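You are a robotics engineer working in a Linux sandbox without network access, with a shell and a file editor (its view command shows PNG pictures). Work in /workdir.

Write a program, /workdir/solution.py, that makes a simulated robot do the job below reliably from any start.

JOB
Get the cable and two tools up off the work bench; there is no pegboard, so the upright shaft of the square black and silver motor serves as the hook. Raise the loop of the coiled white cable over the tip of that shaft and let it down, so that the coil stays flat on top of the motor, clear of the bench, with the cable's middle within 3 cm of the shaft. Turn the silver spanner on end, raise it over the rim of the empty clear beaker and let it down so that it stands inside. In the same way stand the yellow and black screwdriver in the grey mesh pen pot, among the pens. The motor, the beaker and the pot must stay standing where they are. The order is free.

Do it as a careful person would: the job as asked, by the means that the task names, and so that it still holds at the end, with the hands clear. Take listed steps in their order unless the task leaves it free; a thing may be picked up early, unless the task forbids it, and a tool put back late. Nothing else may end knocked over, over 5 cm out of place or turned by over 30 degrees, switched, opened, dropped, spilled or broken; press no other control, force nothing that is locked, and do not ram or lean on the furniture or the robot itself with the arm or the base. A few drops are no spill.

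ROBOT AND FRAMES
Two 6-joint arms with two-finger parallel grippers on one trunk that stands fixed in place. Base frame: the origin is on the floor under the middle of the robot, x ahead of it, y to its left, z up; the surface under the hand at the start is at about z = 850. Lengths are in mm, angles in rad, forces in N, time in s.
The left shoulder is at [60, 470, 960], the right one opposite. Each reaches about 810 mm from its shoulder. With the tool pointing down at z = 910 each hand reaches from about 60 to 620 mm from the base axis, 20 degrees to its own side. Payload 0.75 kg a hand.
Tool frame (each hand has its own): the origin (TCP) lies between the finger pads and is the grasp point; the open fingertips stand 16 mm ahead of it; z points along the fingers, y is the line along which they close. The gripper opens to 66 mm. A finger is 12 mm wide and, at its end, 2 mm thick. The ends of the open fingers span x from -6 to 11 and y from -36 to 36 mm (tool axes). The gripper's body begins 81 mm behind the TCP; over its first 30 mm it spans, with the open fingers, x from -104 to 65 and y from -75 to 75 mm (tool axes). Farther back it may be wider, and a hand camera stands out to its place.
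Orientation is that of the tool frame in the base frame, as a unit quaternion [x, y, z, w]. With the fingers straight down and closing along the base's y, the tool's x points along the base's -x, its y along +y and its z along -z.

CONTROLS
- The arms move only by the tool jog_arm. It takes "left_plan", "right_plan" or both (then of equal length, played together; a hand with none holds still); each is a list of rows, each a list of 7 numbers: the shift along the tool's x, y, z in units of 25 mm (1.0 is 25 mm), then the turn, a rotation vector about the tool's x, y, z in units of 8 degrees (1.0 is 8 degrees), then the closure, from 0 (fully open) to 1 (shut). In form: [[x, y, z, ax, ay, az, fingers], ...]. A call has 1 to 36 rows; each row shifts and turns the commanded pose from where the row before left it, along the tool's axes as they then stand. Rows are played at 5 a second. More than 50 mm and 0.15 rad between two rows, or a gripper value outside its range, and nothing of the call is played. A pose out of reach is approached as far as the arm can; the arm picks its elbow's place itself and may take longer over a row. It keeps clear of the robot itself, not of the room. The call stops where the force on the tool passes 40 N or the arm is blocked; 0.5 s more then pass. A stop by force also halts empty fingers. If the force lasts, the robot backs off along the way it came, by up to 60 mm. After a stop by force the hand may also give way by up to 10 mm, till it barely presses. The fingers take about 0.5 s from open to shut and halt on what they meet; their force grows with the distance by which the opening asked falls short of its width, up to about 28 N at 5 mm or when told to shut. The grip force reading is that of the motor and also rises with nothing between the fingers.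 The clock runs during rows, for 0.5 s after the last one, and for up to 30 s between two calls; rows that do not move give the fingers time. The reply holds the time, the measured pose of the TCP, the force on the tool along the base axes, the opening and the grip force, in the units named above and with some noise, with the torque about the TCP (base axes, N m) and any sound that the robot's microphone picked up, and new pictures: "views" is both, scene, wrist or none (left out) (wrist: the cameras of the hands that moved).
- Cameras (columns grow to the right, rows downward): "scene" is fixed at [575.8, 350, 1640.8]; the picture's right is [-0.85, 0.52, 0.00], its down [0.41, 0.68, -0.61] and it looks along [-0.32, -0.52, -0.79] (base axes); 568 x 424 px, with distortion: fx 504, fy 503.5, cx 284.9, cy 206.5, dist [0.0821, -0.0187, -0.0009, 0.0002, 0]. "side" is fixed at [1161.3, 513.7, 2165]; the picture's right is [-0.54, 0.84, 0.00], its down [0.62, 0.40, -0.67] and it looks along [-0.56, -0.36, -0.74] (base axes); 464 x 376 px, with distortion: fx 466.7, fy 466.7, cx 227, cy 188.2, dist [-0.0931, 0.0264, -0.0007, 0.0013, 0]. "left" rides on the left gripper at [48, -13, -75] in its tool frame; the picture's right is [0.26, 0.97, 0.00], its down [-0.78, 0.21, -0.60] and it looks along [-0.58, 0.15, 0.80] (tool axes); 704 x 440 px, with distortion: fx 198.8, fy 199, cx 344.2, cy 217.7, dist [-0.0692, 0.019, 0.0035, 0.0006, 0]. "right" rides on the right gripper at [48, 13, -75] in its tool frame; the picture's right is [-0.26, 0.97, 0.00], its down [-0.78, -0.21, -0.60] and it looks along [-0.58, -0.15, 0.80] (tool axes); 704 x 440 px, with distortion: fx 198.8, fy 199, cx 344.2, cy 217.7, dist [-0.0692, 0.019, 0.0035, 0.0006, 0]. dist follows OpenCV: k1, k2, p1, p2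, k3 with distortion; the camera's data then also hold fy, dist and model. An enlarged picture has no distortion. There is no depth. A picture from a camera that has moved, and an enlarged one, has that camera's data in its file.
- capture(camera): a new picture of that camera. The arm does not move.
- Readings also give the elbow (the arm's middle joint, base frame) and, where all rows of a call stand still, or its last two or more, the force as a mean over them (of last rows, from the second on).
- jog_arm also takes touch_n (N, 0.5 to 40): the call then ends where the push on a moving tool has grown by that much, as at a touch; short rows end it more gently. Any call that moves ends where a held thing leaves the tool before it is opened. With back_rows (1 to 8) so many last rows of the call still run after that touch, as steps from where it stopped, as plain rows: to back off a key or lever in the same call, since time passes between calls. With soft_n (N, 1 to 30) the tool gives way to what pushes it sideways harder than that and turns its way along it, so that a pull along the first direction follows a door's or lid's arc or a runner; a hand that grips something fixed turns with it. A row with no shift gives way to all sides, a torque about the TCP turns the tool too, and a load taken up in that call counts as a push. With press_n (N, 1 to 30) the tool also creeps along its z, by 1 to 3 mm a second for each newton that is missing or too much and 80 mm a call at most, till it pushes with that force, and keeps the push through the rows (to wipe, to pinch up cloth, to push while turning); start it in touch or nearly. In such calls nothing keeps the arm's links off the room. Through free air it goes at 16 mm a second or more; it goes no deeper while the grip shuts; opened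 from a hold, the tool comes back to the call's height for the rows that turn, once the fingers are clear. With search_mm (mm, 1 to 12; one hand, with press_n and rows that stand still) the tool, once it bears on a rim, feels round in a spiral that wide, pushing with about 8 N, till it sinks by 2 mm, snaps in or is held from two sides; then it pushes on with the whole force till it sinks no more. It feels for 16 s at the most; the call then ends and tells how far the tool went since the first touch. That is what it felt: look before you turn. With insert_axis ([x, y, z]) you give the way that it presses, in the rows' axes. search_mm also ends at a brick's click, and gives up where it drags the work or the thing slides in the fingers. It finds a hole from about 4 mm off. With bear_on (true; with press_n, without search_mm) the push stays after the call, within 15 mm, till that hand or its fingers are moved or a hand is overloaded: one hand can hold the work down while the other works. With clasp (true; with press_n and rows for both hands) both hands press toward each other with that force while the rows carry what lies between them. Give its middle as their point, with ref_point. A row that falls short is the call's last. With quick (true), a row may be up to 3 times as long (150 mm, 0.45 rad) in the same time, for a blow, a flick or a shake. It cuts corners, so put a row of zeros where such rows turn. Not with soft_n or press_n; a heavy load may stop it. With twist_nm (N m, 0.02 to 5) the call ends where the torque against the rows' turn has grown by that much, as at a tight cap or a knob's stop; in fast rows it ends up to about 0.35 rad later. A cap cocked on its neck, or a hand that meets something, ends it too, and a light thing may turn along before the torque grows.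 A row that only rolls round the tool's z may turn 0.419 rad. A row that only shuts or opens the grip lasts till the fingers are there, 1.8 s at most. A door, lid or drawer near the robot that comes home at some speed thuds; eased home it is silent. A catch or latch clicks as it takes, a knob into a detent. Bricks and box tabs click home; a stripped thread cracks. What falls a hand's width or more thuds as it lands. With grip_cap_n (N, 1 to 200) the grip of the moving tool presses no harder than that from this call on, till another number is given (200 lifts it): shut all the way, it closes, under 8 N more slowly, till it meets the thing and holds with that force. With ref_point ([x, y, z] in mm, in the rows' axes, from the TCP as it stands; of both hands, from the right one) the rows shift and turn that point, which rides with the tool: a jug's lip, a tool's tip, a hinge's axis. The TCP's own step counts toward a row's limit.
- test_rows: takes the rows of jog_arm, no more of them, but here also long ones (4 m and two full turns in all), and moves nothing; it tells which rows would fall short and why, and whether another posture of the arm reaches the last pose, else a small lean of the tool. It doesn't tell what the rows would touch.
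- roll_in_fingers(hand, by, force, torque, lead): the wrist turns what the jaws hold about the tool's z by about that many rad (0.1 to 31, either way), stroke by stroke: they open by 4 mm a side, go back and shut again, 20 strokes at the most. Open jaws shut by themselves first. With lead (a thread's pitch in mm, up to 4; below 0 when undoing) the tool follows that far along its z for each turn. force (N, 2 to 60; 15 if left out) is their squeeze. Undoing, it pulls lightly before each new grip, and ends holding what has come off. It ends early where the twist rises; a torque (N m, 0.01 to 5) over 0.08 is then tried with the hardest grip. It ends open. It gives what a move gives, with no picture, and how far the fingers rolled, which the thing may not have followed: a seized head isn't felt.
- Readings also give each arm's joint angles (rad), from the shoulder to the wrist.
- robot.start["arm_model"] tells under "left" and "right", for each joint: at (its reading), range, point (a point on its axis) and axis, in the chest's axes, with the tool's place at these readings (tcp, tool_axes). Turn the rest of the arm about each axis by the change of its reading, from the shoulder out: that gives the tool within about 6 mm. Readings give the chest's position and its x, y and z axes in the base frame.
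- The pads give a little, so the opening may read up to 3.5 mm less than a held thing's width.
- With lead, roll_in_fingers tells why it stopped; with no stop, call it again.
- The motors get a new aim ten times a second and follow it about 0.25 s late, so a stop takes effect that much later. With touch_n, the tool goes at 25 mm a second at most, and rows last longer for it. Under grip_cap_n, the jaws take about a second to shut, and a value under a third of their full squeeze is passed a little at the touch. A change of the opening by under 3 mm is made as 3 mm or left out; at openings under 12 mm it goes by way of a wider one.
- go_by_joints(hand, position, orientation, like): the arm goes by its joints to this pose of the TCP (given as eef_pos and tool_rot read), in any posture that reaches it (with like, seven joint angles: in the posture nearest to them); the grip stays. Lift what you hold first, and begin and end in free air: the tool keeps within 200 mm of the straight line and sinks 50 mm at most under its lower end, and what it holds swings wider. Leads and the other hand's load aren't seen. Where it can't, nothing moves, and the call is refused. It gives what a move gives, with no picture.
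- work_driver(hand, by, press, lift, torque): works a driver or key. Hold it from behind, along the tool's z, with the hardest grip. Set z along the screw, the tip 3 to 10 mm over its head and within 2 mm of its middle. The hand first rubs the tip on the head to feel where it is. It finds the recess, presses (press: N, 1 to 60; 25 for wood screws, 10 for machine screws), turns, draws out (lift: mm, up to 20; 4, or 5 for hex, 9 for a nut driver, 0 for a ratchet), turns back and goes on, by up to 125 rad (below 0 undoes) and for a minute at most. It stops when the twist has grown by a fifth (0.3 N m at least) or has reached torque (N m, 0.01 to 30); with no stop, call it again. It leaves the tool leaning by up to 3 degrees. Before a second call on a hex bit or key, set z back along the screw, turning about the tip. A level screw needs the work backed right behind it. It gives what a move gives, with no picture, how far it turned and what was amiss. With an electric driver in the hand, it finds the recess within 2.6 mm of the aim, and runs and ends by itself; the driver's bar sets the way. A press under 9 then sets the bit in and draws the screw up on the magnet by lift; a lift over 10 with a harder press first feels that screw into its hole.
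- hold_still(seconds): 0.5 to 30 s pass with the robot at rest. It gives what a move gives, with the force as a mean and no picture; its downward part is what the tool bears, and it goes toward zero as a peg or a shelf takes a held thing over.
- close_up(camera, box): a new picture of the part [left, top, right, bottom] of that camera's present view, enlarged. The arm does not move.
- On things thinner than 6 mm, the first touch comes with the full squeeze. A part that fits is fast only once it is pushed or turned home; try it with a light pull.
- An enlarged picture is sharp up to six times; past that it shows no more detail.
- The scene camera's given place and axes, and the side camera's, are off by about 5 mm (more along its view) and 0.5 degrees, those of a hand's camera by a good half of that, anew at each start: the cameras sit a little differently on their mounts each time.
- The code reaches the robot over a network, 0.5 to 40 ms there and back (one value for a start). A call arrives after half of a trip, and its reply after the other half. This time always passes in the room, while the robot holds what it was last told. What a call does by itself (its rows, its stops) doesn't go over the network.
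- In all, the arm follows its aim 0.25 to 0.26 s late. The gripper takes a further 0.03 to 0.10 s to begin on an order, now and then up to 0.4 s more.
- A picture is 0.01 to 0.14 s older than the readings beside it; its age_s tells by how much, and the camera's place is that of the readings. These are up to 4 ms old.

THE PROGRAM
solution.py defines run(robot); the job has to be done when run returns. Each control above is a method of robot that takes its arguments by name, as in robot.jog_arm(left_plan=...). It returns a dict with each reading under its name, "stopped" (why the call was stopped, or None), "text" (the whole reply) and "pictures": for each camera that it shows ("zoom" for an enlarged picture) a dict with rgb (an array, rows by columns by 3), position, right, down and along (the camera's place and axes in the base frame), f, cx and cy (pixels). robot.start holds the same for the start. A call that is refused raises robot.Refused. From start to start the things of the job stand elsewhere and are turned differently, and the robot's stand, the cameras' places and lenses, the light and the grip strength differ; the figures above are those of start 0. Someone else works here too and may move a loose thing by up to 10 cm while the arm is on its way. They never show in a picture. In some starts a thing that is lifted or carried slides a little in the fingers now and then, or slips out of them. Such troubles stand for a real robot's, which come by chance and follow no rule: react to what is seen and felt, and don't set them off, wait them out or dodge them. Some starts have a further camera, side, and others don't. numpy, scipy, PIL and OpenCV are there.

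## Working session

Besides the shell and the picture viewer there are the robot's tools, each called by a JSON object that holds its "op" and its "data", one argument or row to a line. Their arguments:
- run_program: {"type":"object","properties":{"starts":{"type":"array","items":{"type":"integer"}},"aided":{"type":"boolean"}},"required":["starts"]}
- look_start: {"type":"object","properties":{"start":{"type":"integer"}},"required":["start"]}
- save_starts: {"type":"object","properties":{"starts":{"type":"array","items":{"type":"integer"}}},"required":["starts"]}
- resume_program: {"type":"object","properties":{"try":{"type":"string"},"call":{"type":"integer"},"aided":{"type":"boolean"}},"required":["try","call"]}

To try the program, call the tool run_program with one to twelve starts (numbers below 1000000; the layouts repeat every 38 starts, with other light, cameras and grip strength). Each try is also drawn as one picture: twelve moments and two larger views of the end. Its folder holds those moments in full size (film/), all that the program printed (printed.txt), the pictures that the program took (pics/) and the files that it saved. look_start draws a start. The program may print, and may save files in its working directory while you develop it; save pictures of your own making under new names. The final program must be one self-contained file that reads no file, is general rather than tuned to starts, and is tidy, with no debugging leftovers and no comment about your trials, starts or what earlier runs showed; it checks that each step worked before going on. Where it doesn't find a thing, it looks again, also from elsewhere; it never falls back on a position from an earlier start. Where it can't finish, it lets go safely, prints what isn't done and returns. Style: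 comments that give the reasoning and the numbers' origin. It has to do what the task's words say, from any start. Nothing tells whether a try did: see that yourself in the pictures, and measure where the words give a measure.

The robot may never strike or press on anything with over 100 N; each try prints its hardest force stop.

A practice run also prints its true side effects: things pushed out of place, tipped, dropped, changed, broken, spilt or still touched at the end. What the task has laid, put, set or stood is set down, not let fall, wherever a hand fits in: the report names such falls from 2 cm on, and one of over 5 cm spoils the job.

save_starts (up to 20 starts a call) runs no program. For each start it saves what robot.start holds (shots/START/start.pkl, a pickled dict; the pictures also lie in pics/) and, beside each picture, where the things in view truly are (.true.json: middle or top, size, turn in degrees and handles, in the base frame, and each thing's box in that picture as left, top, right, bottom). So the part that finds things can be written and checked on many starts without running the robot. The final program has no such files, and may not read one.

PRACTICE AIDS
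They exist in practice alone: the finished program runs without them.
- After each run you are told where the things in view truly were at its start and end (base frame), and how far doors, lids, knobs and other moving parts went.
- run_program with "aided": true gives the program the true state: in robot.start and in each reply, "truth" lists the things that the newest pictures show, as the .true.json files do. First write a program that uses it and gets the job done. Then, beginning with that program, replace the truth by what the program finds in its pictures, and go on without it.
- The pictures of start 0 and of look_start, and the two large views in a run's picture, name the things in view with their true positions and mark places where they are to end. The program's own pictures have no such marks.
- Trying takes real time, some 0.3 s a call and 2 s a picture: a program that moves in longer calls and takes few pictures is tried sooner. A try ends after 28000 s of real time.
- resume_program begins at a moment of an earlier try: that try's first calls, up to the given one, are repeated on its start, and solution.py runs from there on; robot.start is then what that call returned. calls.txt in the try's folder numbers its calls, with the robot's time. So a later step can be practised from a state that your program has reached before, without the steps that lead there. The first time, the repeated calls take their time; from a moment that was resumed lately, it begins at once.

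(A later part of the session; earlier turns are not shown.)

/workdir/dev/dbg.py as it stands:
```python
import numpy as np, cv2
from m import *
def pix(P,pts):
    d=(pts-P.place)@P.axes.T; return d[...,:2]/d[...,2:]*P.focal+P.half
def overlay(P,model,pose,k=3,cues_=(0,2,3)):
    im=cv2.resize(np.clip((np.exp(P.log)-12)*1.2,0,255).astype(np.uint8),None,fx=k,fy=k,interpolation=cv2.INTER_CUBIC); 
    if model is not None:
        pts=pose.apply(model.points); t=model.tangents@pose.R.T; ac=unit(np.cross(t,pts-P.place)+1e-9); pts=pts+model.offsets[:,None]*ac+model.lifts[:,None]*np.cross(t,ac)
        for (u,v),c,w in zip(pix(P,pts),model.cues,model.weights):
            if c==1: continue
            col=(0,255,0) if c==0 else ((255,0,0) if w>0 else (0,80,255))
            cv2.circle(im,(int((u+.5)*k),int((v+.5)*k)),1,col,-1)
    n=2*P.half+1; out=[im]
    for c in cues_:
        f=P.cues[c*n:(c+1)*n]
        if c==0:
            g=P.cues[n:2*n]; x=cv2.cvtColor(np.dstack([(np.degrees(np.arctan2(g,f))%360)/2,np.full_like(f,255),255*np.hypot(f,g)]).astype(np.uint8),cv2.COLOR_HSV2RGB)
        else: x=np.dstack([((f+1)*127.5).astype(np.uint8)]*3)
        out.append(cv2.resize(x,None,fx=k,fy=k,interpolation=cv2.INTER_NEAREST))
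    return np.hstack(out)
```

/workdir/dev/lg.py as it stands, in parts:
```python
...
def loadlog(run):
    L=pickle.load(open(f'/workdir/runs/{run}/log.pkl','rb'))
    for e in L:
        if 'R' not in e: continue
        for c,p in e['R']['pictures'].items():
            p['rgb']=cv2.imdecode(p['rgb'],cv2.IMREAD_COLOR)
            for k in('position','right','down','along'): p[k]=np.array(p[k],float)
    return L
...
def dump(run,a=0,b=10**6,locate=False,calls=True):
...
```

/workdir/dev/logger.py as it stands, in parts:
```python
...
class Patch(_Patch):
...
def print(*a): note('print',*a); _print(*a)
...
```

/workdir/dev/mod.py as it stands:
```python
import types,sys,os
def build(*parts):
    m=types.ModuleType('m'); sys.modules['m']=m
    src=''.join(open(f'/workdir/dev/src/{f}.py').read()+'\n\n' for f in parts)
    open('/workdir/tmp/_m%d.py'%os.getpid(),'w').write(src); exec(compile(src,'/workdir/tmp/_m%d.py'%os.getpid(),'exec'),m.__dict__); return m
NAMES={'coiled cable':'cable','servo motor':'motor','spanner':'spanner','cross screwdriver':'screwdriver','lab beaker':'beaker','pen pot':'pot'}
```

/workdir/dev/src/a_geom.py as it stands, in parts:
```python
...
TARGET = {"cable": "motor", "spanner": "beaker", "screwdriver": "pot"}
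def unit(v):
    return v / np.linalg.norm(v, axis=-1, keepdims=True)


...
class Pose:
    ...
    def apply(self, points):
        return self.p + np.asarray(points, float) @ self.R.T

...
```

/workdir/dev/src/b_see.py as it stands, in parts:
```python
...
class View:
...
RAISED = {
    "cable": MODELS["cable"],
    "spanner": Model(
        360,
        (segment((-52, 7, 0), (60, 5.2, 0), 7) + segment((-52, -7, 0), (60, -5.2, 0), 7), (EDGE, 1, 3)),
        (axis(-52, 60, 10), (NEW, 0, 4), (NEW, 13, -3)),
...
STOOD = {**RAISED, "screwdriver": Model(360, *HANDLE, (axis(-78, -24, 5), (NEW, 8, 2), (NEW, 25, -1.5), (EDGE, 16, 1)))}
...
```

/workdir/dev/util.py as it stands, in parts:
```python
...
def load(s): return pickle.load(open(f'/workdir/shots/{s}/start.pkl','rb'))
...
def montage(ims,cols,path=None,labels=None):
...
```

{"op": "resume_program", "data": {
  "try": "009_start2",
  "call": 101,
  "aided": true
}}

```text
start 2: the program ran to its end; ended at 432 s after 169 calls; force stops 0; side effects: none; picture: runs/010_start2/film.png
truly, at the start (base frame, mm): coiled cable middle [386.0, 88.0, 857.0], turned -90.0 degrees; servo motor middle [410.0, -33.0, 897.0], turned -134.0 degrees; spanner middle [363.0, -218.0, 854.0], turned 79.0 degrees; beaker top [534.0, -168.0, 854.0], turned -95.0 degrees; cross screwdriver middle [348.0, 276.0, 865.0], turned -131.0 degrees; pen pot top [494.0, 149.0, 854.0], turned 110.0 degrees; ballpoint pen middle [466.0, 154.0, 924.0], turned 110.0 degrees; ballpoint pen middle [504.0, 123.0, 924.0], turned 110.0 degrees; ballpoint pen middle [512.0, 171.0, 924.0], turned 110.0 degrees; lab beaker middle [534.0, -166.0, 897.0], turned -95.0 degrees; pen pot middle [494.0, 149.0, 899.0], turned 110.0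 degrees; turntable switch middle [572.0, -230.0, 905.0], turned to -25.0 degrees (shut -25.0, open 25.0); blue ball middle [602.0, 212.0, 882.0], turned -90.0 degrees; wooden ball middle [602.0, 136.0, 879.0], turned -90.0 degrees; red ball middle [602.0, 288.0, 884.0], turned -90.0 degrees; speed dial middle [578.0, -380.0, 910.0], turned to -50.0 degrees (shut -50.0, open 50.0)
truly, at the end (base frame, mm): coiled cable middle [402.0, -38.0, 927.0], turned -134.0 degrees; servo motor middle [410.0, -33.0, 897.0], turned -134.0 degrees; spanner middle [412.0, -158.0, 854.0], turned 48.0 degrees; beaker top [560.0, -151.0, 854.0], turned -97.0 degrees; cross screwdriver middle [348.0, 276.0, 865.0], turned -131.0 degrees; pen pot top [494.0, 149.0, 854.0], turned 110.0 degrees; lab beaker middle [560.0, -150.0, 897.0], turned -97.0 degrees; turntable switch middle [572.0, -230.0, 905.0], turned to -25.0 degrees (shut -25.0, open 25.0); reset button middle [680.0, -115.0, 899.0], slid to -0.0 (shut 0.0, open 4.0); roll timer switch middle [673.0, -45.0, 900.0], turned to -25.0 degrees (shut -25.0, open 25.0); ballpoint pen middle [504.0, 123.0, 924.0], turned 110.0 degrees; speed dial middle [578.0, -380.0, 910.0], turned to -50.0 degrees (shut -50.0, open 50.0); pen pot middle [494.0, 149.0, 899.0], turned 110.0 degrees; ballpoint pen middle [466.0, 154.0, 924.0], turned 110.0 degrees; wooden ball middle [602.0, 136.0, 879.0], turned -90.0 degrees; ballpoint pen middle [512.0, 171.0, 924.0], turned 110.0 degrees
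truly, parts that move: turntable switch turns from -25 (shut) to 25 (open) degrees: -25 at the start, -25 to -25 on the way, -25 at the end; speed dial turns from -50 (shut) to 50 (open) degrees: -50 at the start, -50 to -50 on the way, -50 at the end; reset button slides from 0 (shut) to 4 (open) mm: -0 at the start, -0 to -0 on the way, -0 at the end; roll timer switch turns from -25 (shut) to 25 (open) degrees: -25 at the start, -25 to -25 on the way, -25 at the end; grey bench drawer slides from 0 (shut) to 330 (open) mm: 0 at the start, 0 to 0 on the way, 0 at the end; touch meter switch turns from -25 (shut) to 25 (open) degrees: 25 at the start, 25 to 25 on the way, 25 at the end; turntable platter turns from 0 (shut) to 360 (open) degrees: 0 at the start, 0 to 0 on the way, 0 at the end; zero button slides from 0 (shut) to 4 (open) mm: -0 at the start, -0 to -0 on the way, -0 at the end
-30 0 re: short 2.7 dz 1.8 w 13.9 c0 [-26.   1.  14.] | w13.9 c[-26.   1.  15.] t2
   the right arm was stopped in row 9 (right hand): the held thing left the tool; t
-30 0 plain: short 9.2 dz 9.2 w 3.8 c0 [-38.   1.  12.] | w3.8 c[-37.   1.  12.] t94
   the right arm was stopped in row 10 (right hand): the held thing left the tool; 
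-15 0 plain: short 3.3 dz 2.2 w 3.4 c0 [-22.   1.   5.] | w3.4 c[-21.   2.   5.] t94
   the right arm was stopped in row 8 (right hand): the held thing left the tool; t
-30 10 plain: short 3.8 dz 2.8 w 3.4 c0 [-33.  -1.   1.] | w3.4 c[-33.  -0.   2.] t90 | w3.4 c[-34.   0.   3.] t92
-40 0 re: short 4.1 dz 3.9 w 4.8 c0 [-51.   3.   7.] | w4.8 c[-51.   2.   9.] t94 | w4.8 c[-51.  -1.  16.] t95
30 0 re: short 3.0 dz 2.2 w 3.6 c0 [25.  3.  6.] | w3.6 c[25.  4.  5.] t91 | w3.6 c[25.  4.  6.] t93
40 0 hard: short 3.0 dz 2.0 w 3.6 c0 [35.  3.  6.] | w3.6 c[36.  4.  5.] t92 | w3.4 c[36.  5.  7.] t93
40 0 re: short 3.2 dz 2.0 w 3.6 c0 [35.  4.  6.] | w3.6 c[35.  4.  6.] t93 | w3.6 c[36.  5.  6.] t93
40 0 plain: short 3.1 dz 2.5 w 3.6 c0 [36.  3.  7.] | w3.6 c[36.  4.  5.] t92
   the right arm was stopped in row 7 (right hand): the held thing left the tool; t
-30 20 re: short 3.4 dz 3.0 w 13.9 c0 [-28.  -2.   6.] | w13.9 c[-29.  -1.   7.] t178 | w13.9 c[-29.   0.   8.] t178
```

```bash
cd /workdir/dev; cat > tr.py <<'E'
from lg import *
run=sys.argv[1]; names=sys.argv[2].split(','); last={}
for e in loadlog(run):
    for t in e.get('R',{}).get('truth',[]):
        if 'centre' in t and t['name'] in names:
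            c=np.array(t['centre'])
            if t['name'] not in last or np.linalg.norm(c-last[t['name']])>float(sys.argv[3] if len(sys.argv)>3 else 3):
                print(e['n'],t['name'],c,t.get('yaw'),t.get('tilt')); last[t['name']]=c
E
python tr.py 009_start2 'pen pot'; python lg.py 009_start2 120 200 | cut -c1-190 | grep -v -E "capture s|close_up|in place|state"
```

```text
0 pen pot [494. 149. 899.] 110.0 0
163 pen pot [414. 139. 889.] 58.0 91
120 capture left
     # lookout screwdriver True <342 290 865 az-130 el0> [[0.97 <352 271 865 az-133 el0>] [0.96 <353 269 865 az-135 el0>] [0.45 <361 287 865 az56 el0>]] P <342 292 1025 az-130 el0>  TRUE [34
121 t210 l 4  d78 c0.06 [399.5 319.1 986.4] w 61.4 F [-14.5   4.2  -4.2] 
122 t211 l 1  d4 c0.06 [403.9 323.  986. ] w 61.4 F [-7.7  1.2  0.1] 
123 t213 l 6  d70 c0.06 [404.6 322.2 921.6] w 61.4 F [ 2.5 -0.4  6.8] 
124 t213 l 1  d6 c0.06 [403.2 322.2 916.1] w 61.4 F [ 1.6 -0.6  5.1] 
125 capture left
     # hover screwdriver 0.58 0.51 <352 271 865 az-133 el0> <352 280 865 az-133 el0> P <403 322 916 az-133 el0>  TRUE [348 276 865] -131
126 t215 l 3  d31 c0.06 [398.8 328.8 885.8] w 61.4 F [ 1.6 -2.8  6.7] 
127 t215 l 1  d3 c0.06 [401.2 330.  884.9] w 61.4 F [ 1.9 -2.2  5.7] 
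128 t219 l 16 P d0 c0.06 [402.1 329.8 866.4] w 60.7 F [ 2.2 -2.2 15.1] 
129 t221 l 6 P d0 c0.06 [401.8 330.  866.5] w 61.2 F [ 0.9 -0.7  9.5] 
     # down screwdriver 0.50 <401 331 866 az-133 el0> <402 330 866 az-133 el0>  TRUE [348 276 865] -131
130 t224 l 6 P d0 c1.00 [402.8 329.6 866.3] w 30.5 F [0.  0.4 7.8] 
     # shut screwdriver 30.50 <403 330 866 az-133 el0>  TRUE [348 275 865] -135
131 t227 l 11  d130 c1.00 [398.2 332.3 975.8] w 31.7 F [  0.7  -0.7 -10.2] 
132 t233 l 28  d326 c1.00 [ 519.1  153.6 1194.5] w 30.0 F [-10.4  14.   -4.6] 
133 t234 l 2  d12 c1.00 [ 517.3  148.4 1190.4] w 30.0 F [ 1.1 -1.7  5.3] 
     # sight screwdriver 0.33 1.50 2 <509 148 1120 az-175 el-82> <513 141 1131 az-116 el-79> <496 149 850 az51 el0> [P P] False <517 148 1190 az-175 el-82>  TRUE [ 558  150 1117] -5
136 t237 l 9  d8 c1.00 [ 517.6  148.4 1177.2] w 30.0 F [-14.2  22.8  -8.9] 
     # sight screwdriver 0.41 1.75 2 <508 150 1107 az174 el-81> <501 138 1101 az-154 el-79> <496 149 850 az51 el0> [P P] False <518 148 1177 az174 el-81>  TRUE [ 550  174 1103] 34
139 t246 l 36  d75 c1.00 [ 450.8  129.4 1127.5] w 30.0 F [ 3.4 -3.2  0.7] 
140 t250 l 20  d64 c1.00 [ 488.6  127.1 1185.9] w 30.0 F [-9.8  2.7 -0.2] 
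     # sight screwdriver 0.18 0.53 1 <491 136 1115 az72 el-81> <456 117 1115 az173 el-84> <496 149 850 az51 el0> [P] False <489 127 1186 az72 el-81>  TRUE [ 476   97 1112] -111
143 t254 l 13  d40 c1.00 [ 522.8  138.3 1165.4] w 30.0 F [19.3 -7.4  1.9] 
144 t255 l 2  d20 c1.00 [ 514.8  139.3 1181.7] w 30.0 F [16.2 -5.4 -0.4] 
     # sight screwdriver 0.73 1.69 2 <506 144 1111 az149 el-81> <515 132 1104 az-58 el-82> <496 149 850 az51 el0> [P P] False <515 139 1182 az149 el-81>  TRUE [ 525  102 1110] -72
147 t258 l 7  d26 c1.00 [ 484.4  127.4 1207.4] w 30.0 F [-16.1   5.6 -10.9] 
148 t258 l 2  d20 c1.00 [ 494.5  125.9 1191.1] w 30.0 F [-17.9   6.2 -10.4] 
     # sight screwdriver 0.52 1.19 2 <497 137 1114 az76 el-81> <488 143 1125 az111 el-78> <501 148 850 az51 el0> [P P] False <494 126 1191 az107 el-67>  TRUE [ 495  111 1109] -86
151 t261 l 5  d30 c1.00 [ 530.5  130.8 1163.3] w 30.0 F [18.7 -5.   2.6] 
152 t262 l 2  d19 c1.00 [ 522.6  131.9 1179.6] w 30.0 F [20.2 -6.6  4.6] 
     # sight screwdriver 0.77 1.75 2 <513 138 1113 az149 el-81> <525 120 1107 az-64 el-82> <502 145 850 az51 el0> [P P] False <523 132 1180 az130 el-71>  TRUE [ 526  109 1100] -78
155 t264 l 6  d28 c1.00 [ 489.2  131.7 1201.8] w 30.0 F [-17.9   9.8 -14.4] 
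156 t266 l 2  d19 c1.00 [ 496.   127.5 1184.6] w 30.0 F [-18.6   8.9 -11.8] 
     # sight screwdriver 0.63 1.66 2 <498 140 1112 az75 el-81> <512 131 1119 az5 el-80> <502 151 850 az51 el0> [P P] False <496 128 1185 az104 el-57>  TRUE [ 494  127 1101] -91
159 t271 l 19  d18 c1.00 [ 525.2  142.5 1190.1] w 29.0 F [-3.3  4.6 -0.1] 
     # sight screwdriver 1.09 1.75 2 <513 145 1118 az167 el-82> <536 142 1116 az-17 el-85> <502 151 850 az51 el0> [P P] False <525 142 1190 az171 el-56>  TRUE [ 525  143 1104] -43
162 t273 l 5  d56 c1.00 [ 525.   142.9 1242. ] w 29.3 F [-16.3  16.  -18.6] 
163 t278 l 24  d338 c1.00 [404.8 325.6 988.8] w 29.0 F [17.2 -7.9  0. ] 
164 t279 l 1  d9 c1.00 [403.  329.4 995.5] w 29.0 F [11.8 -6.7 -3. ] 
165 t281 l 8  d89 c1.00 [401.6 329.7 922.3] w 29.0 F [ 2.2 -0.3  7.5] 
166 t282 l 2  d16 c1.00 [401.2 330.  905. ] w 29.0 F [-1.8  0.2  5.6] 
167 t286 l 16 P d0 c1.00 [403.  329.6 894.8] w 29.0 F [ 1.9 -0.1  7.1] 
168 t290 l 16 P d0 c1.00 [403.2 329.5 888.3] w 29.0 F [ 2.7 -1.4  7. ] 
169 t294 l 16 P d0 c1.00 [403.5 329.1 881.5] w 29.0 F [ 1.9 -1.   7.4] 
170 t297 l 14 P d0 c1.00 [403.4 329.1 875.7] w 29.0 F [ 2.6 -0.9  7.5] 
171 t299 l 10 P d0 c1.00 [403.6 329.2 866.4] w 29.0 F [ 2.7 -0.5 10. ] 
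172 t301 l 6 P d0 c1.00 [403.7 329.3 866.3] w 29.0 F [ 2.1 -0.5  8.4] 
173 t303 l 3  d0 c0.06 [402.5 330.4 866.7] w 61.2 F [-1.1  0.6  5.8] 
     # print Setback: it could not be brought into place. 
174 t306 l 12  d143 c0.06 [399.9 331.2 990.7] w 61.9 F [ 0.4 -0.6 -9.7] 
175 t310 l 18  d258 c0.06 [ 194.   296.3 1142.9] w 61.9 F [ 8.3 -8.4  8.7] 
176 t311 l 2  d14 c0.06 [ 188.1  299.7 1131.6] w 61.9 F [  5.5 -10.3   9.4] 
186 t319 l 11  d245 c0.06 [ 336.7  136.  1029.1] w 61.9 F [-0.6 -1.   6.4] 
187 t320 l 1  d6 c0.06 [ 339.4  133.8 1022. ] w 61.9 F [-3.9  3.6  1. ] 
190 capture left
191 t326 l 11  d244 c0.06 [ 192.3  297.4 1121.2] w 61.9 F [ 3.  -2.  -6.7] 
192 t326 l 1  d9 c0.06 [ 190.4  300.3 1128.9] w 61.9 F [ 2.6 -1.3 -8.8] 
193 t328 l 8  d175 c0.06 [ 312.   367.5 1028.5] w 61.9 F [10.  -6.2  6. ] 
196 capture left
197 t334 l 8  d174 c0.06 [ 189.   302.1 1131. ] w 61.9 F [ -4.6   7.6 -12. ] 
198 t337 r 11  d245 c1.00 [ 339.4 -135.4 1030.5] w 0.0 F [1.8 2.3 7.7] 
```

```bash
cd /workdir/dev; cat > cases.py <<'E'
import os; os.environ['OPENBLAS_NUM_THREADS']='1'
from lg import *
from mod import *
build('a_geom','b_see','c_arm','d_plan','e_job'); from m import *
import m as M_
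from dbg import *
import glob
cv2.setNumThreads(1)
def P_(w): return Pose(w['p'],w['R'])
def V_(d):
    if d is None: return None
    v=View.__new__(View); v.__dict__.update(d); v.rgb=cv2.imdecode(d['rgb'],cv2.IMREAD_COLOR); v.clear=cv2.imdecode(d['clear'],0); return v
def Pa_(d,plain=False,centre=None,radius=None):
    p=Patch(V_(d['view']),d['centre'] if centre is None else centre,radius or d['radius'],None if plain else V_(d['earlier'])); p.place=d['place']; return p
def notes(run,kind):
    f=f'/workdir/tmp/notes_{run}.pkl'
    if not os.path.exists(f):
        out=[]; T={}
        for e in pickle.load(open(f'/workdir/runs/{run}/log.pkl','rb')):
            if 'R' in e:
                n=e['n']
                for t in e['R'].get('truth',[]):
                    if t['name'] in NAMES and 'centre' in t: T[NAMES[t['name']]]=dict(t,n=n)
                if 'left_gripper_width' in e['R']: W={s:e['R'][s+'_gripper_width'] for s in('left','right')}
            elif e['words'][0]!='locate': out.append(dict(run=run,n=n,w=e['words'],T=dict(T),W=W))
        pickle.dump(out,open(f,'wb'))
    return [c for c in pickle.load(open(f,'rb')) if c['w'][0]==kind]
def runs(pat): return sorted((r.split('/')[-2] for p in pat.split(',') for r in glob.glob(f'/workdir/runs/{p}*/log.pkl')),key=lambda r:(r[:3],int(r.split('start')[1])))
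def true_mid(c,name): return np.array(c['T'][name]['centre'])
def true_axis(c,name):
    t=c['T'][name]
    if name=='screwdriver': return unit(np.array(t['centre'])-t['handles'][0])
E
cat > /tmp/t3.py <<'E'
import sys; sys.path.insert(0,'/workdir/dev')
from cases import *
for name in TARGET:
  for rest in (False,True):
    print(name,rest); out=[]
    for r in runs('009'):
        for c in notes(r,'sight'):
            w=c['w']
            if w[1]!=name or w[9]!=rest: continue
            seen=P_(w[6]); mid=seen.apply((21.5*(name=='cable'),0,0))
            e=(mid-w[7]['p']*(1,1,0))-(true_mid(c,name)-true_mid(c,TARGET[name])*(1,1,0))
            a=true_axis(c,name); ang='' if a is None else ' a%.0f'%np.degrees(np.arccos(np.clip(a@seen.R[:,0],-1,1)))
            out.append('%s/%d %.2f v%.1f e%.0f z%.0f%s'%(r[9:],c['n'],w[2]/w[3],w[3],np.hypot(*e[:2]),e[2],ang))
    print(' | '.join(out))
print('in place')
for name in TARGET:
    out=[]
    for r in runs('009'):
        seen=set()
        for c in notes(r,'in place'):
            w=c['w']
            if w[1]!=name or w[2] in seen: continue
            seen.add(w[2]); mid=P_(w[5]).apply((21.5*(name=='cable'),0,0)); e=(mid-w[6]*(1,1,0))-(true_mid(c,name)-true_mid(c,TARGET[name])*(1,1,0))
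            out.append('%s %s %.2f e%.0f'%(r[9:],w[2],w[3],np.linalg.norm(e)))
    print(name,' | '.join(out))
E
python /tmp/t3.py
```

```text
cable False
2/28 0.77 v1.2 e2 z2 | 3/27 0.60 v1.4 e1 z2 | 9/28 0.53 v1.7 e2 z2 | 9/31 0.56 v1.5 e5 z-1 | 14/26 0.76 v1.7 e2 z1 | 14/30 0.77 v1.7 e2 z-1 | 18/26 0.70 v0.8 e6 z1 | 18/29 0.68 v0.9 e2 z2 | 21/27 0.71 v1.7 e3 z-0 | 21/31 0.66 v1.8 e2 z1 | 24/28 0.63 v1.7 e3 z2 | 24/31 0.57 v1.7 e3 z-2 | 24/34 0.63 v1.4 e2 z3 | 24/38 0.62 v1.6 e1 z-1 | 24/41 0.65 v1.6 e3 z5 | 25/25 0.70 v1.4 e2 z4 | 25/29 0.70 v1.3 e2 z3 | 27/41 0.69 v1.9 e2 z3 | 27/45 0.70 v1.7 e3 z-1 | 27/162 0.63 v1.4 e3 z3 | 27/166 0.64 v1.7 e2 z4 | 32/25 0.55 v0.8 e2 z-2 | 33/42 0.65 v0.9 e4 z0 | 34/26 0.64 v1.4 e1 z1
cable True
2/36 0.87 v1.3 e2 z-0 | 3/34 0.65 v1.6 e3 z-1 | 9/37 0.74 v1.6 e4 z-2 | 14/36 0.90 v1.7 e3 z-1 | 18/36 0.91 v0.8 e9 z-6 | 21/37 0.69 v1.8 e5 z-7 | 24/47 0.67 v1.8 e2 z-5 | 25/37 0.73 v1.6 e0 z-4 | 27/172 0.71 v1.7 e4 z-3 | 32/33 0.69 v0.8 e1 z-0 | 33/48 0.75 v0.9 e4 z-3 | 34/33 0.73 v1.6 e2 z-1
spanner False
3/64 0.78 v1.8 e4 z2 | 9/66 0.90 v1.5 e4 z2 | 14/64 0.40 v1.8 e27 z0 | 14/68 0.35 v1.8 e18 z1 | 18/67 0.77 v1.8 e3 z3 | 21/66 0.80 v1.8 e2 z-3 | 24/77 0.88 v1.0 e13 z13 | 25/83 0.83 v1.8 e3 z-3 | 25/87 0.87 v1.5 e4 z-4 | 27/78 0.74 v0.9 e8 z8 | 32/151 0.68 v1.0 e28 z2 | 32/154 0.72 v0.9 e53 z-0 | 32/158 0.66 v0.8 e76 z-2 | 32/162 0.53 v1.0 e90 z-4 | 32/165 0.75 v0.8 e104 z-5 | 32/169 0.65 v1.0 e99 z-10 | 32/173 0.69 v1.0 e96 z-13 | 33/76 0.87 v0.8 e13 z-4 | 33/79 0.88 v0.8 e9 z-4 | 33/96 0.89 v0.9 e6 z-2 | 33/99 0.91 v0.8 e8 z-2 | 34/65 0.51 v1.1 e41 z9 | 34/68 0.41 v2.0 e37 z-12 | 34/72 0.44 v1.9 e33 z-14 | 34/76 0.33 v2.0 e16 z-20
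spanner True
3/76 0.71 v1.5 e4 z-2 | 9/75 0.74 v1.7 e2 z-1 | 18/75 0.62 v1.6 e5 z-2 | 21/77 0.74 v1.4 e3 z-3 | 24/85 0.59 v1.8 e6 z-1 | 25/97 0.68 v1.5 e3 z-2 | 27/86 0.68 v1.7 e3 z-2 | 33/90 0.78 v0.8 e16 z-2 | 33/109 0.60 v1.2 e2 z-3
screwdriver False
2/135 0.22 v1.5 e47 z14 a36 | 2/138 0.23 v1.8 e62 z-2 a41 | 2/142 0.33 v0.5 e29 z3 a29 | 2/146 0.43 v1.7 e31 z-6 a24 | 2/150 0.44 v1.2 e35 z16 a26 | 2/154 0.44 v1.8 e17 z7 a13 | 2/158 0.38 v1.7 e11 z18 a12 | 2/161 0.62 v1.8 e4 z12 a2 | 3/106 0.87 v1.8 e2 z4 a4 | 9/124 0.52 v0.9 e14 z25 a4 | 9/127 0.72 v0.9 e19 z25 a3 | 9/136 0.81 v0.9 e14 z20 a2 | 14/109 0.95 v0.9 e4 z0 a7 | 14/113 0.83 v1.0 e4 z0 a5 | 18/106 0.66 v1.8 e2 z3 a6 | 18/109 0.87 v1.7 e3 z5 a5 | 21/107 0.85 v1.9 e3 z3 a7 | 24/117 0.71 v1.8 e6 z6 a4 | 25/130 0.87 v1.3 e1 z6 a5 | 25/133 0.90 v1.4 e6 z-0 a3 | 27/117 0.67 v1.5 e5 z4 a7 | 27/121 0.72 v1.3 e2 z5 a7 | 32/97 0.82 v1.8 e2 z6 a6 | 33/140 0.89 v1.5 e5 z7 a4 | 34/180 0.66 v1.8 e5 z8 a5 | 34/184 0.67 v1.8 e3 z6 a5
screwdriver True
3/117 0.55 v1.9 e1 z-1 a7 | 9/146 0.37 v1.8 e6 z-1 a2 | 14/122 0.47 v1.9 e1 z-1 a8 | 18/118 0.41 v1.8 e1 z-1 a13 | 21/116 0.42 v1.9 e1 z-1 a10 | 24/129 0.47 v1.7 e4 z-1 a5 | 25/144 0.57 v0.9 e8 z-1 a4 | 27/130 0.35 v1.9 e5 z0 a3 | 32/107 0.32 v1.8 e5 z-1 a3 | 33/149 0.46 v1.8 e5 z-1 a5 | 34/193 0.33 v1.8 e9 z-0 a14
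in place
cable 2 scene 0.62 e2 | 3 scene 0.65 e4 | 9 scene 0.77 e8 | 14 scene 0.86 e1 | 18 scene 0.72 e5 | 21 scene 0.72 e1 | 24 scene 0.73 e4 | 25 scene 0.68 e2 | 27 scene 0.75 e9 | 32 scene 0.67 e1 | 33 scene 0.74 e4 | 34 scene 0.54 e3
spanner 3 scene 0.69 e6 | 9 scene 0.79 e6 | 18 scene 0.78 e19 | 21 scene 0.68 e16 | 24 scene 0.73 e12 | 25 scene 0.81 e2 | 27 scene 0.80 e19 | 33 scene 0.78 e8
screwdriver 3 scene 0.56 e30 | 9 scene 0.40 e37 | 9 side 0.64 e15 | 14 scene 0.53 e24 | 18 scene 0.72 e7 | 21 scene 0.50 e28 | 24 scene 0.46 e44 | 25 scene 0.47 e27 | 27 scene 0.48 e12 | 32 scene 0.48 e16 | 33 scene 0.47 e26 | 34 scene 0.51 e25
```

```bash
cd /workdir/dev; python lg.py 009_start32 40 60 l | cut -c1-210 | grep -v -E "capture s|close_up|in place|state|locate (motor|pot|screw|cable)"; python lg.py 009_start32 130 176 q l | cut -c1-210 | grep -v -E "in place|state|locate (motor|pot|screw|cable)"
```

```text
     # locate spanner scene True 0.67 1.00 <294 -227 854 az-83 el0>  TRUE [ 307 -223  854] 97
     # locate spanner side True 0.58 1.00 <305 -226 854 az-80 el0>  TRUE [ 307 -223  854] 97
     # locate spanner scene False 0.67 1.00 <294 -227 854 az-83 el0>  TRUE [ 307 -223  854] 97
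     # locate spanner side False 0.58 1.00 <305 -226 854 az-80 el0>  TRUE [ 307 -223  854] 97
     # locate spanner scene False 0.67 1.00 <294 -227 854 az-83 el0>  TRUE [ 307 -223  854] 97
     # locate spanner side False 0.58 1.00 <305 -226 854 az-80 el0>  TRUE [ 307 -223  854] 97
     # locate spanner scene False 0.67 1.00 <294 -227 854 az-83 el0>  TRUE [ 307 -223  854] 97
     # locate spanner side False 0.58 1.00 <306 -226 854 az-80 el0>  TRUE [ 307 -223  854] 97
     # locate spanner scene False 0.67 1.00 <294 -227 854 az-83 el0>  TRUE [ 307 -223  854] 97
     # locate spanner side False 0.58 1.00 <306 -226 854 az-80 el0>  TRUE [ 307 -223  854] 97
     # locate beaker scene True 0.70 1.00 <388 -282 850 az0 el0>  TRUE [ 398 -276  897] -82
     # locate beaker side True 0.00 0.00 <396 -283 850 az0 el0>  TRUE [ 398 -276  897] -82
     # locate beaker scene False 0.70 1.00 <388 -282 850 az0 el0>  TRUE [ 398 -276  897] -82
     # locate beaker side False 0.01 0.01 <390 -288 850 az0 el0>  TRUE [ 398 -276  897] -82
     # locate beaker scene False 0.70 1.00 <388 -282 850 az0 el0>  TRUE [ 398 -276  897] -82
     # locate beaker side False 0.01 0.01 <390 -288 850 az0 el0>  TRUE [ 398 -276  897] -82
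     # locate beaker scene True 0.76 1.00 <389 -281 850 az0 el0>  TRUE [ 398 -276  897] -82
     # locate beaker side True 0.00 0.00 <396 -283 850 az0 el0>  TRUE [ 398 -276  897] -82
     # locate beaker scene False 0.76 1.00 <389 -282 850 az0 el0>  TRUE [ 398 -276  897] -82
     # locate beaker side False 0.01 0.01 <390 -288 850 az0 el0>  TRUE [ 398 -276  897] -82
     # locate beaker scene False 0.76 1.00 <389 -282 850 az0 el0>  TRUE [ 398 -276  897] -82
     # locate beaker side False 0.01 0.01 <390 -288 850 az0 el0>  TRUE [ 398 -276  897] -82
44 t85 r 25  d162 c0.36 [ 305.1 -192.3 1029. ] w 41.6 F [ -9.9 -13.   -5.7] 
45 t86 r 1  d8 c0.36 [ 311.8 -186.8 1025.9] w 41.6 F [-10.6 -13.3  -8.1] 
     # locate spanner scene True 0.66 1.00 <294 -227 854 az-83 el0>  TRUE [ 307 -223  854] 97
     # locate spanner side True 0.46 0.85 <299 -226 854 az-84 el0>  TRUE [ 307 -223  854] 97
     # locate spanner scene False 0.66 1.00 <294 -227 854 az-83 el0>  TRUE [ 307 -223  854] 97
     # locate spanner side False 0.46 0.85 <299 -226 854 az-84 el0>  TRUE [ 307 -223  854] 97
     # locate spanner scene False 0.66 1.00 <294 -227 854 az-83 el0>  TRUE [ 307 -223  854] 97
     # locate spanner side False 0.46 0.85 <299 -226 854 az-84 el0>  TRUE [ 307 -223  854] 97
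     # locate beaker scene True 0.66 1.00 <388 -282 850 az0 el0>  TRUE [ 398 -276  897] -82
     # locate beaker side True 0.00 0.00 <397 -282 850 az0 el0>  TRUE [ 398 -276  897] -82
     # locate beaker scene False 0.66 1.00 <389 -282 850 az0 el0>  TRUE [ 398 -276  897] -82
     # locate beaker side False 0.00 0.00 <397 -283 850 az0 el0>  TRUE [ 398 -276  897] -82
     # locate beaker scene False 0.66 1.00 <389 -282 850 az0 el0>  TRUE [ 398 -276  897] -82
     # locate beaker side False 0.00 0.00 <397 -283 850 az0 el0>  TRUE [ 398 -276  897] -82
48 capture right
     # lookout spanner True <311 -218 854 az-83 el0> [[0.69 <321 -230 854 az-82 el0>] [0.49 <312 -233 854 az-74 el0>] [0.49 <329 -230 854 az-90 el0>]] P <312 -187 1026 az96 el-9>  TRUE [ 307 -223  854] 97
49 t89 r 4  d38 c0.36 [ 315.7 -183.8  988.3] w 41.6 F [ -9.7 -16.   -4.1] 
50 t91 r 6  d71 c0.36 [ 318.5 -181.5  920.7] w 41.6 F [2.3 2.6 5.8] 
51 t92 r 1  d5 c0.36 [ 315.8 -184.8  914.7] w 41.6 F [2.6 3.2 3.3] 
52 capture right
     # hover spanner 0.69 1.00 <321 -230 854 az-82 el0> <318 -230 854 az-81 el0> P <316 -185 915 az97 el-30>  TRUE [ 307 -223  854] 97
53 t93 r 3  d28 c0.36 [ 312.8 -182.3  891.3] w 41.6 F [3.3 3.9 6.5] 
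54 t94 r 1  d5 c0.36 [ 310.4 -184.2  886.2] w 41.6 F [3.2 4.8 5.4] 
55 t97 r 16 P d0 c0.36 [ 310.6 -184.   880. ] w 41.6 F [ 0.2 -1.2  9. ] 
56 t100 r 12 P d0 c0.36 [ 310.7 -184.1  880. ] w 41.6 F [0.2 0.2 9.1] 
     # down spanner 12.64 <311 -184 867 az98 el-29> <311 -184 880 az97 el-30>  TRUE [ 307 -223  854] 97
57 t102 r 6 P d0 c1.00 [ 310.7 -184.2  879.9] w 0.0 F [-1.5 -2.3  7.9] 
     # shut spanner 0.00 <311 -184 880 az97 el-30>  TRUE [ 307 -223  854] 97
58 t103 r 3  d0 c0.36 [ 310.7 -184.2  880. ] w 42.2 F [-1.1 -1.   8.1] 
     # print Setback: the fingers did not close on the spanner. 
59 t106 r 11  d130 c0.36 [ 306.6 -185.6  988.4] w 42.2 F [-1.1 -1.4 -8.7] 
60 t112 r 25  d171 c0.36 [ 192.6 -298.9 1144.4] w 42.2 F [6.4 9.7 8.6] 
     # locate beaker scene True 0.76 1.00 <389 -281 850 az0 el0>  TRUE [ 398 -276  897] -82
     # locate beaker side True 0.04 0.06 <391 -285 850 az0 el0>  TRUE [ 398 -276  897] -82
     # locate beaker scene False 0.76 1.00 <389 -282 850 az0 el0>  TRUE [ 398 -276  897] -82
     # locate beaker side False 0.05 0.06 <391 -284 850 az0 el0>  TRUE [ 398 -276  897] -82
     # locate beaker scene False 0.76 1.00 <389 -282 850 az0 el0>  TRUE [ 398 -276  897] -82
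     # locate beaker side False 0.05 0.06 <391 -284 850 az0 el0>  TRUE [ 398 -276  897] -82
     # locate spanner scene True 0.66 1.00 <294 -227 854 az-84 el0>  TRUE [ 307 -223  854] 97
     # locate spanner side True 0.46 0.85 <299 -227 854 az-85 el0>  TRUE [ 307 -223  854] 97
     # locate spanner scene False 0.66 1.00 <294 -227 854 az-83 el0>  TRUE [ 307 -223  854] 97
     # locate spanner side False 0.46 0.85 <299 -227 854 az-84 el0>  TRUE [ 307 -223  854] 97
     # locate spanner scene False 0.66 1.00 <294 -227 854 az-83 el0>  TRUE [ 307 -223  854] 97
     # locate spanner side False 0.46 0.85 <299 -227 854 az-84 el0>  TRUE [ 307 -223  854] 97
     # locate beaker scene True 0.66 1.00 <388 -282 850 az0 el0>  TRUE [ 398 -276  897] -82
     # locate beaker side True 0.00 0.00 <397 -282 850 az0 el0>  TRUE [ 398 -276  897] -82
     # locate beaker scene False 0.66 1.00 <389 -282 850 az0 el0>  TRUE [ 398 -276  897] -82
     # locate beaker side False 0.00 0.00 <397 -283 850 az0 el0>  TRUE [ 398 -276  897] -82
     # locate beaker scene False 0.66 1.00 <389 -282 850 az0 el0>  TRUE [ 398 -276  897] -82
     # locate beaker side False 0.00 0.00 <397 -283 850 az0 el0>  TRUE [ 398 -276  897] -82
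     # lookout spanner True <301 -234 854 az-84 el0> [[0.69 <322 -232 854 az-82 el0>] [0.49 <327 -231 854 az-88 el0>] [0.49 <312 -234 854 az-74 el0>]] P <300 -203 1026 az95 el-9>  TRUE [ 307 -223  854] 97
     # hover spanner 0.72 1.00 <322 -232 854 az-82 el0> <316 -227 854 az-81 el0> P <316 -191 919 az97 el-10>  TRUE [ 307 -223  854] 97
     # down spanner 0.23 <310 -186 867 az98 el-9> <311 -185 867 az97 el-9>  TRUE [ 307 -223  854] 97
     # shut spanner 14.00 <311 -185 867 az97 el-10>  TRUE [ 310 -223  854] 96
     # locate beaker scene True 0.75 1.00 <388 -282 850 az0 el0>  TRUE [ 398 -276  897] -82
     # locate beaker side True 0.00 0.00 <396 -283 850 az0 el0>  TRUE [ 398 -276  897] -82
     # locate beaker scene False 0.75 1.00 <389 -282 850 az0 el0>  TRUE [ 398 -276  897] -82
     # locate beaker side False 0.00 0.00 <397 -283 850 az0 el0>  TRUE [ 398 -276  897] -82
     # locate beaker scene False 0.75 1.00 <389 -282 850 az0 el0>  TRUE [ 398 -276  897] -82
     # locate beaker side False 0.00 0.00 <397 -283 850 az0 el0>  TRUE [ 398 -276  897] -82
     # sight spanner 0.68 1.00 1 <419 -287 1069 az150 el-78> <412 -307 1069 az149 el-73> <412 -282 850 az0 el0> [P] False <415 -285 1112 az-29 el68>  TRUE [ 426 -305 1067] -21
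     # locate beaker scene True 0.74 1.00 <389 -281 850 az0 el0>  TRUE [ 398 -276  897] -82
     # locate beaker side True 0.00 0.00 <396 -283 850 az0 el0>  TRUE [ 398 -276  897] -82
     # locate beaker scene False 0.74 1.00 <389 -282 850 az0 el0>  TRUE [ 398 -276  897] -82
     # locate beaker side False 0.00 0.00 <397 -283 850 az0 el0>  TRUE [ 398 -276  897] -82
     # locate beaker scene False 0.74 1.00 <389 -282 850 az0 el0>  TRUE [ 398 -276  897] -82
     # locate beaker side False 0.00 0.00 <397 -283 850 az0 el0>  TRUE [ 398 -276  897] -82
     # sight spanner 0.62 0.87 1 <421 -265 1063 az154 el-77> <408 -236 1063 az-170 el-70> <416 -260 850 az0 el0> [P] False <419 -263 1106 az-25 el72>  TRUE [ 432 -285 1063] 13
     # locate beaker scene True 0.67 1.00 <388 -282 850 az0 el0>  TRUE [ 398 -276  897] -82
     # locate beaker side True 0.00 0.00 <396 -283 850 az0 el0>  TRUE [ 398 -276  897] -82
     # locate beaker scene False 0.67 1.00 <388 -282 850 az0 el0>  TRUE [ 398 -276  897] -82
     # locate beaker side False 0.00 0.00 <396 -283 850 az0 el0>  TRUE [ 398 -276  897] -82
     # locate beaker scene False 0.67 1.00 <388 -282 850 az0 el0>  TRUE [ 398 -276  897] -82
     # locate beaker side False 0.00 0.00 <396 -283 850 az0 el0>  TRUE [ 398 -276  897] -82
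     # sight spanner 0.54 0.83 1 <431 -299 1068 az149 el-78> <398 -315 1068 az-130 el-86> <423 -296 850 az0 el0> [P] False <428 -297 1112 az-67 el72>  TRUE [ 446 -316 1070] -129
     # locate beaker scene True 0.65 1.00 <388 -281 850 az0 el0>  TRUE [ 398 -276  897] -82
     # locate beaker side True 0.00 0.00 <396 -283 850 az0 el0>  TRUE [ 398 -276  897] -82
     # locate beaker scene False 0.66 1.00 <389 -282 850 az0 el0>  TRUE [ 398 -276  897] -82
     # locate beaker side False 0.00 0.00 <397 -283 850 az0 el0>  TRUE [ 398 -276  897] -82
     # locate beaker scene False 0.66 1.00 <389 -282 850 az0 el0>  TRUE [ 398 -276  897] -82
     # locate beaker side False 0.00 0.00 <397 -283 850 az0 el0>  TRUE [ 398 -276  897] -82
     # sight spanner 0.51 0.96 1 <470 -290 1069 az148 el-77> <456 -304 1069 az136 el-71> <462 -286 850 az0 el0> [P] False <467 -288 1115 az-61 el60>  TRUE [ 482 -301 1073] -90
     # locate beaker scene True 0.64 1.00 <389 -282 850 az0 el0>  TRUE [ 398 -276  897] -82
     # locate beaker side True 0.00 0.00 <396 -283 850 az0 el0>  TRUE [ 398 -276  897] -82
     # locate beaker scene False 0.65 1.00 <389 -282 850 az0 el0>  TRUE [ 398 -276  897] -82
     # locate beaker side False 0.00 0.00 <397 -283 850 az0 el0>  TRUE [ 398 -276  897] -82
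     # locate beaker scene False 0.65 1.00 <389 -282 850 az0 el0>  TRUE [ 398 -276  897] -82
     # locate beaker side False 0.00 0.00 <397 -283 850 az0 el0>  TRUE [ 398 -276  897] -82
     # sight spanner 0.62 0.83 1 <481 -273 1066 az151 el-77> <472 -248 1066 az176 el-71> <474 -267 850 az0 el0> [P] False <478 -271 1111 az-58 el67>  TRUE [ 495 -289 1071] -103
     # locate beaker scene True 0.56 1.00 <389 -281 850 az0 el0>  TRUE [ 398 -276  897] -82
     # locate beaker side True 0.00 0.00 <396 -283 850 az0 el0>  TRUE [ 398 -276  897] -82
     # locate beaker scene False 0.56 1.00 <389 -282 850 az0 el0>  TRUE [ 398 -276  897] -82
     # locate beaker side False 0.00 0.03 <405 -285 850 az0 el0>  TRUE [ 398 -276  897] -82
     # locate beaker scene False 0.56 1.00 <389 -282 850 az0 el0>  TRUE [ 398 -276  897] -82
     # locate beaker side False 0.00 0.03 <405 -285 850 az0 el0>  TRUE [ 398 -276  897] -82
     # sight spanner 0.64 0.98 1 <486 -298 1069 az164 el-78> <486 -320 1069 az165 el-69> <477 -296 850 az0 el0> [P] False <482 -296 1115 az-66 el65>  TRUE [ 506 -310 1079] -117
     # locate beaker scene True 0.60 1.00 <388 -281 850 az0 el0>  TRUE [ 398 -276  897] -82
     # locate beaker side True 0.00 0.05 <396 -282 850 az0 el0>  TRUE [ 398 -276  897] -82
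     # locate beaker scene False 0.60 1.00 <389 -282 850 az0 el0>  TRUE [ 398 -276  897] -82
     # locate beaker side False 0.01 0.10 <404 -292 850 az0 el0>  TRUE [ 398 -276  897] -82
     # locate beaker scene False 0.60 1.00 <389 -282 850 az0 el0>  TRUE [ 398 -276  897] -82
     # locate beaker side False 0.01 0.10 <404 -292 850 az0 el0>  TRUE [ 398 -276  897] -82
     # sight spanner 0.69 1.00 1 <478 -277 1066 az167 el-77> <480 -277 1066 az161 el-64> <469 -272 850 az0 el0> [P] False <474 -275 1111 az-86 el70>  TRUE [ 503 -292 1079] -143
```

View /workdir/runs/009_start32/film.png

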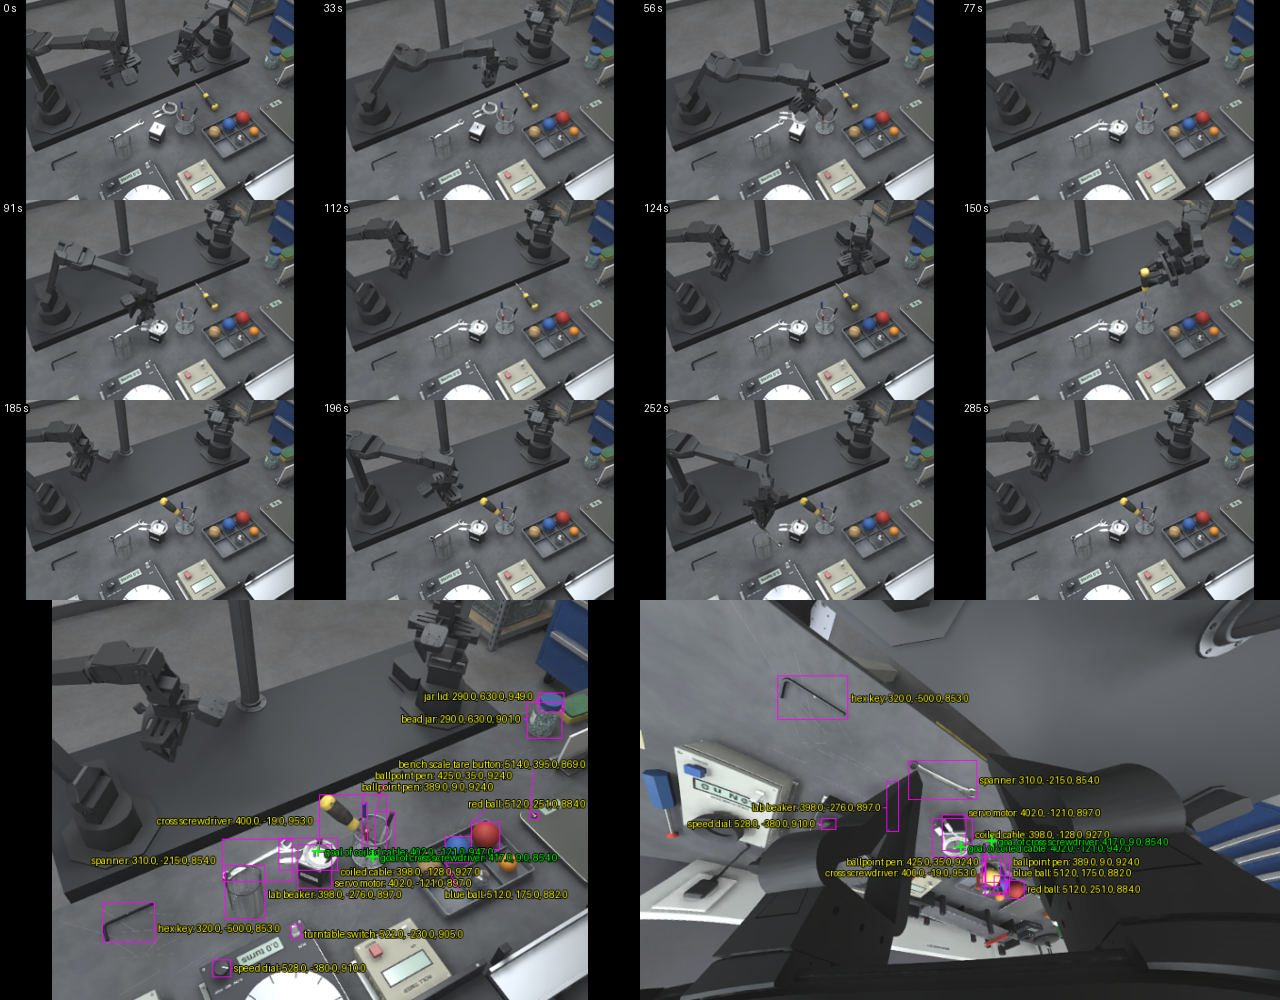

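```bash
cd /workdir/dev; cat > sv.py <<'E'
from cases import *
ims=[];lab=[]
for a in sys.argv[1:]:
    r,ns=a.split(':'); ns=list(map(int,ns.split(',')))
    for kind in('sight','in place'):
      for c in notes(r,kind):
        if c['n'] not in ns: continue
        w=c['w']
        for d in (w[8] if kind=='sight' else [w[7]]):
            P=Pa_(d); pose=P_(w[6] if kind=='sight' else w[5]); im=overlay(P,(RAISED if kind=='sight' else STOOD)[w[1]],pose,2,(7,))
            n=2*P.half+1; m=cv2.resize((P.clear==0).astype(np.uint8),None,fx=2,fy=2)>0; m=np.hstack([m,m]); im[m]=im[m]//2+np.array([0,0,70],np.uint8)
            u,v=(pix(P,pose.p)*2).astype(int); h=170; u=np.clip(u,h,2*n-h); v=np.clip(v,h,2*n-h)
            ims.append(np.hstack([im[v-h:v+h,u-h:u+h],im[v-h:v+h,2*n+u-h:2*n+u+h]])); lab.append('%s %d'%(r,c['n']))
montage(ims,2,'../tmp/a.png',lab)
E
python sv.py 009_start32:151,154,162,173 009_start34:65
```

```text
(no output)
```

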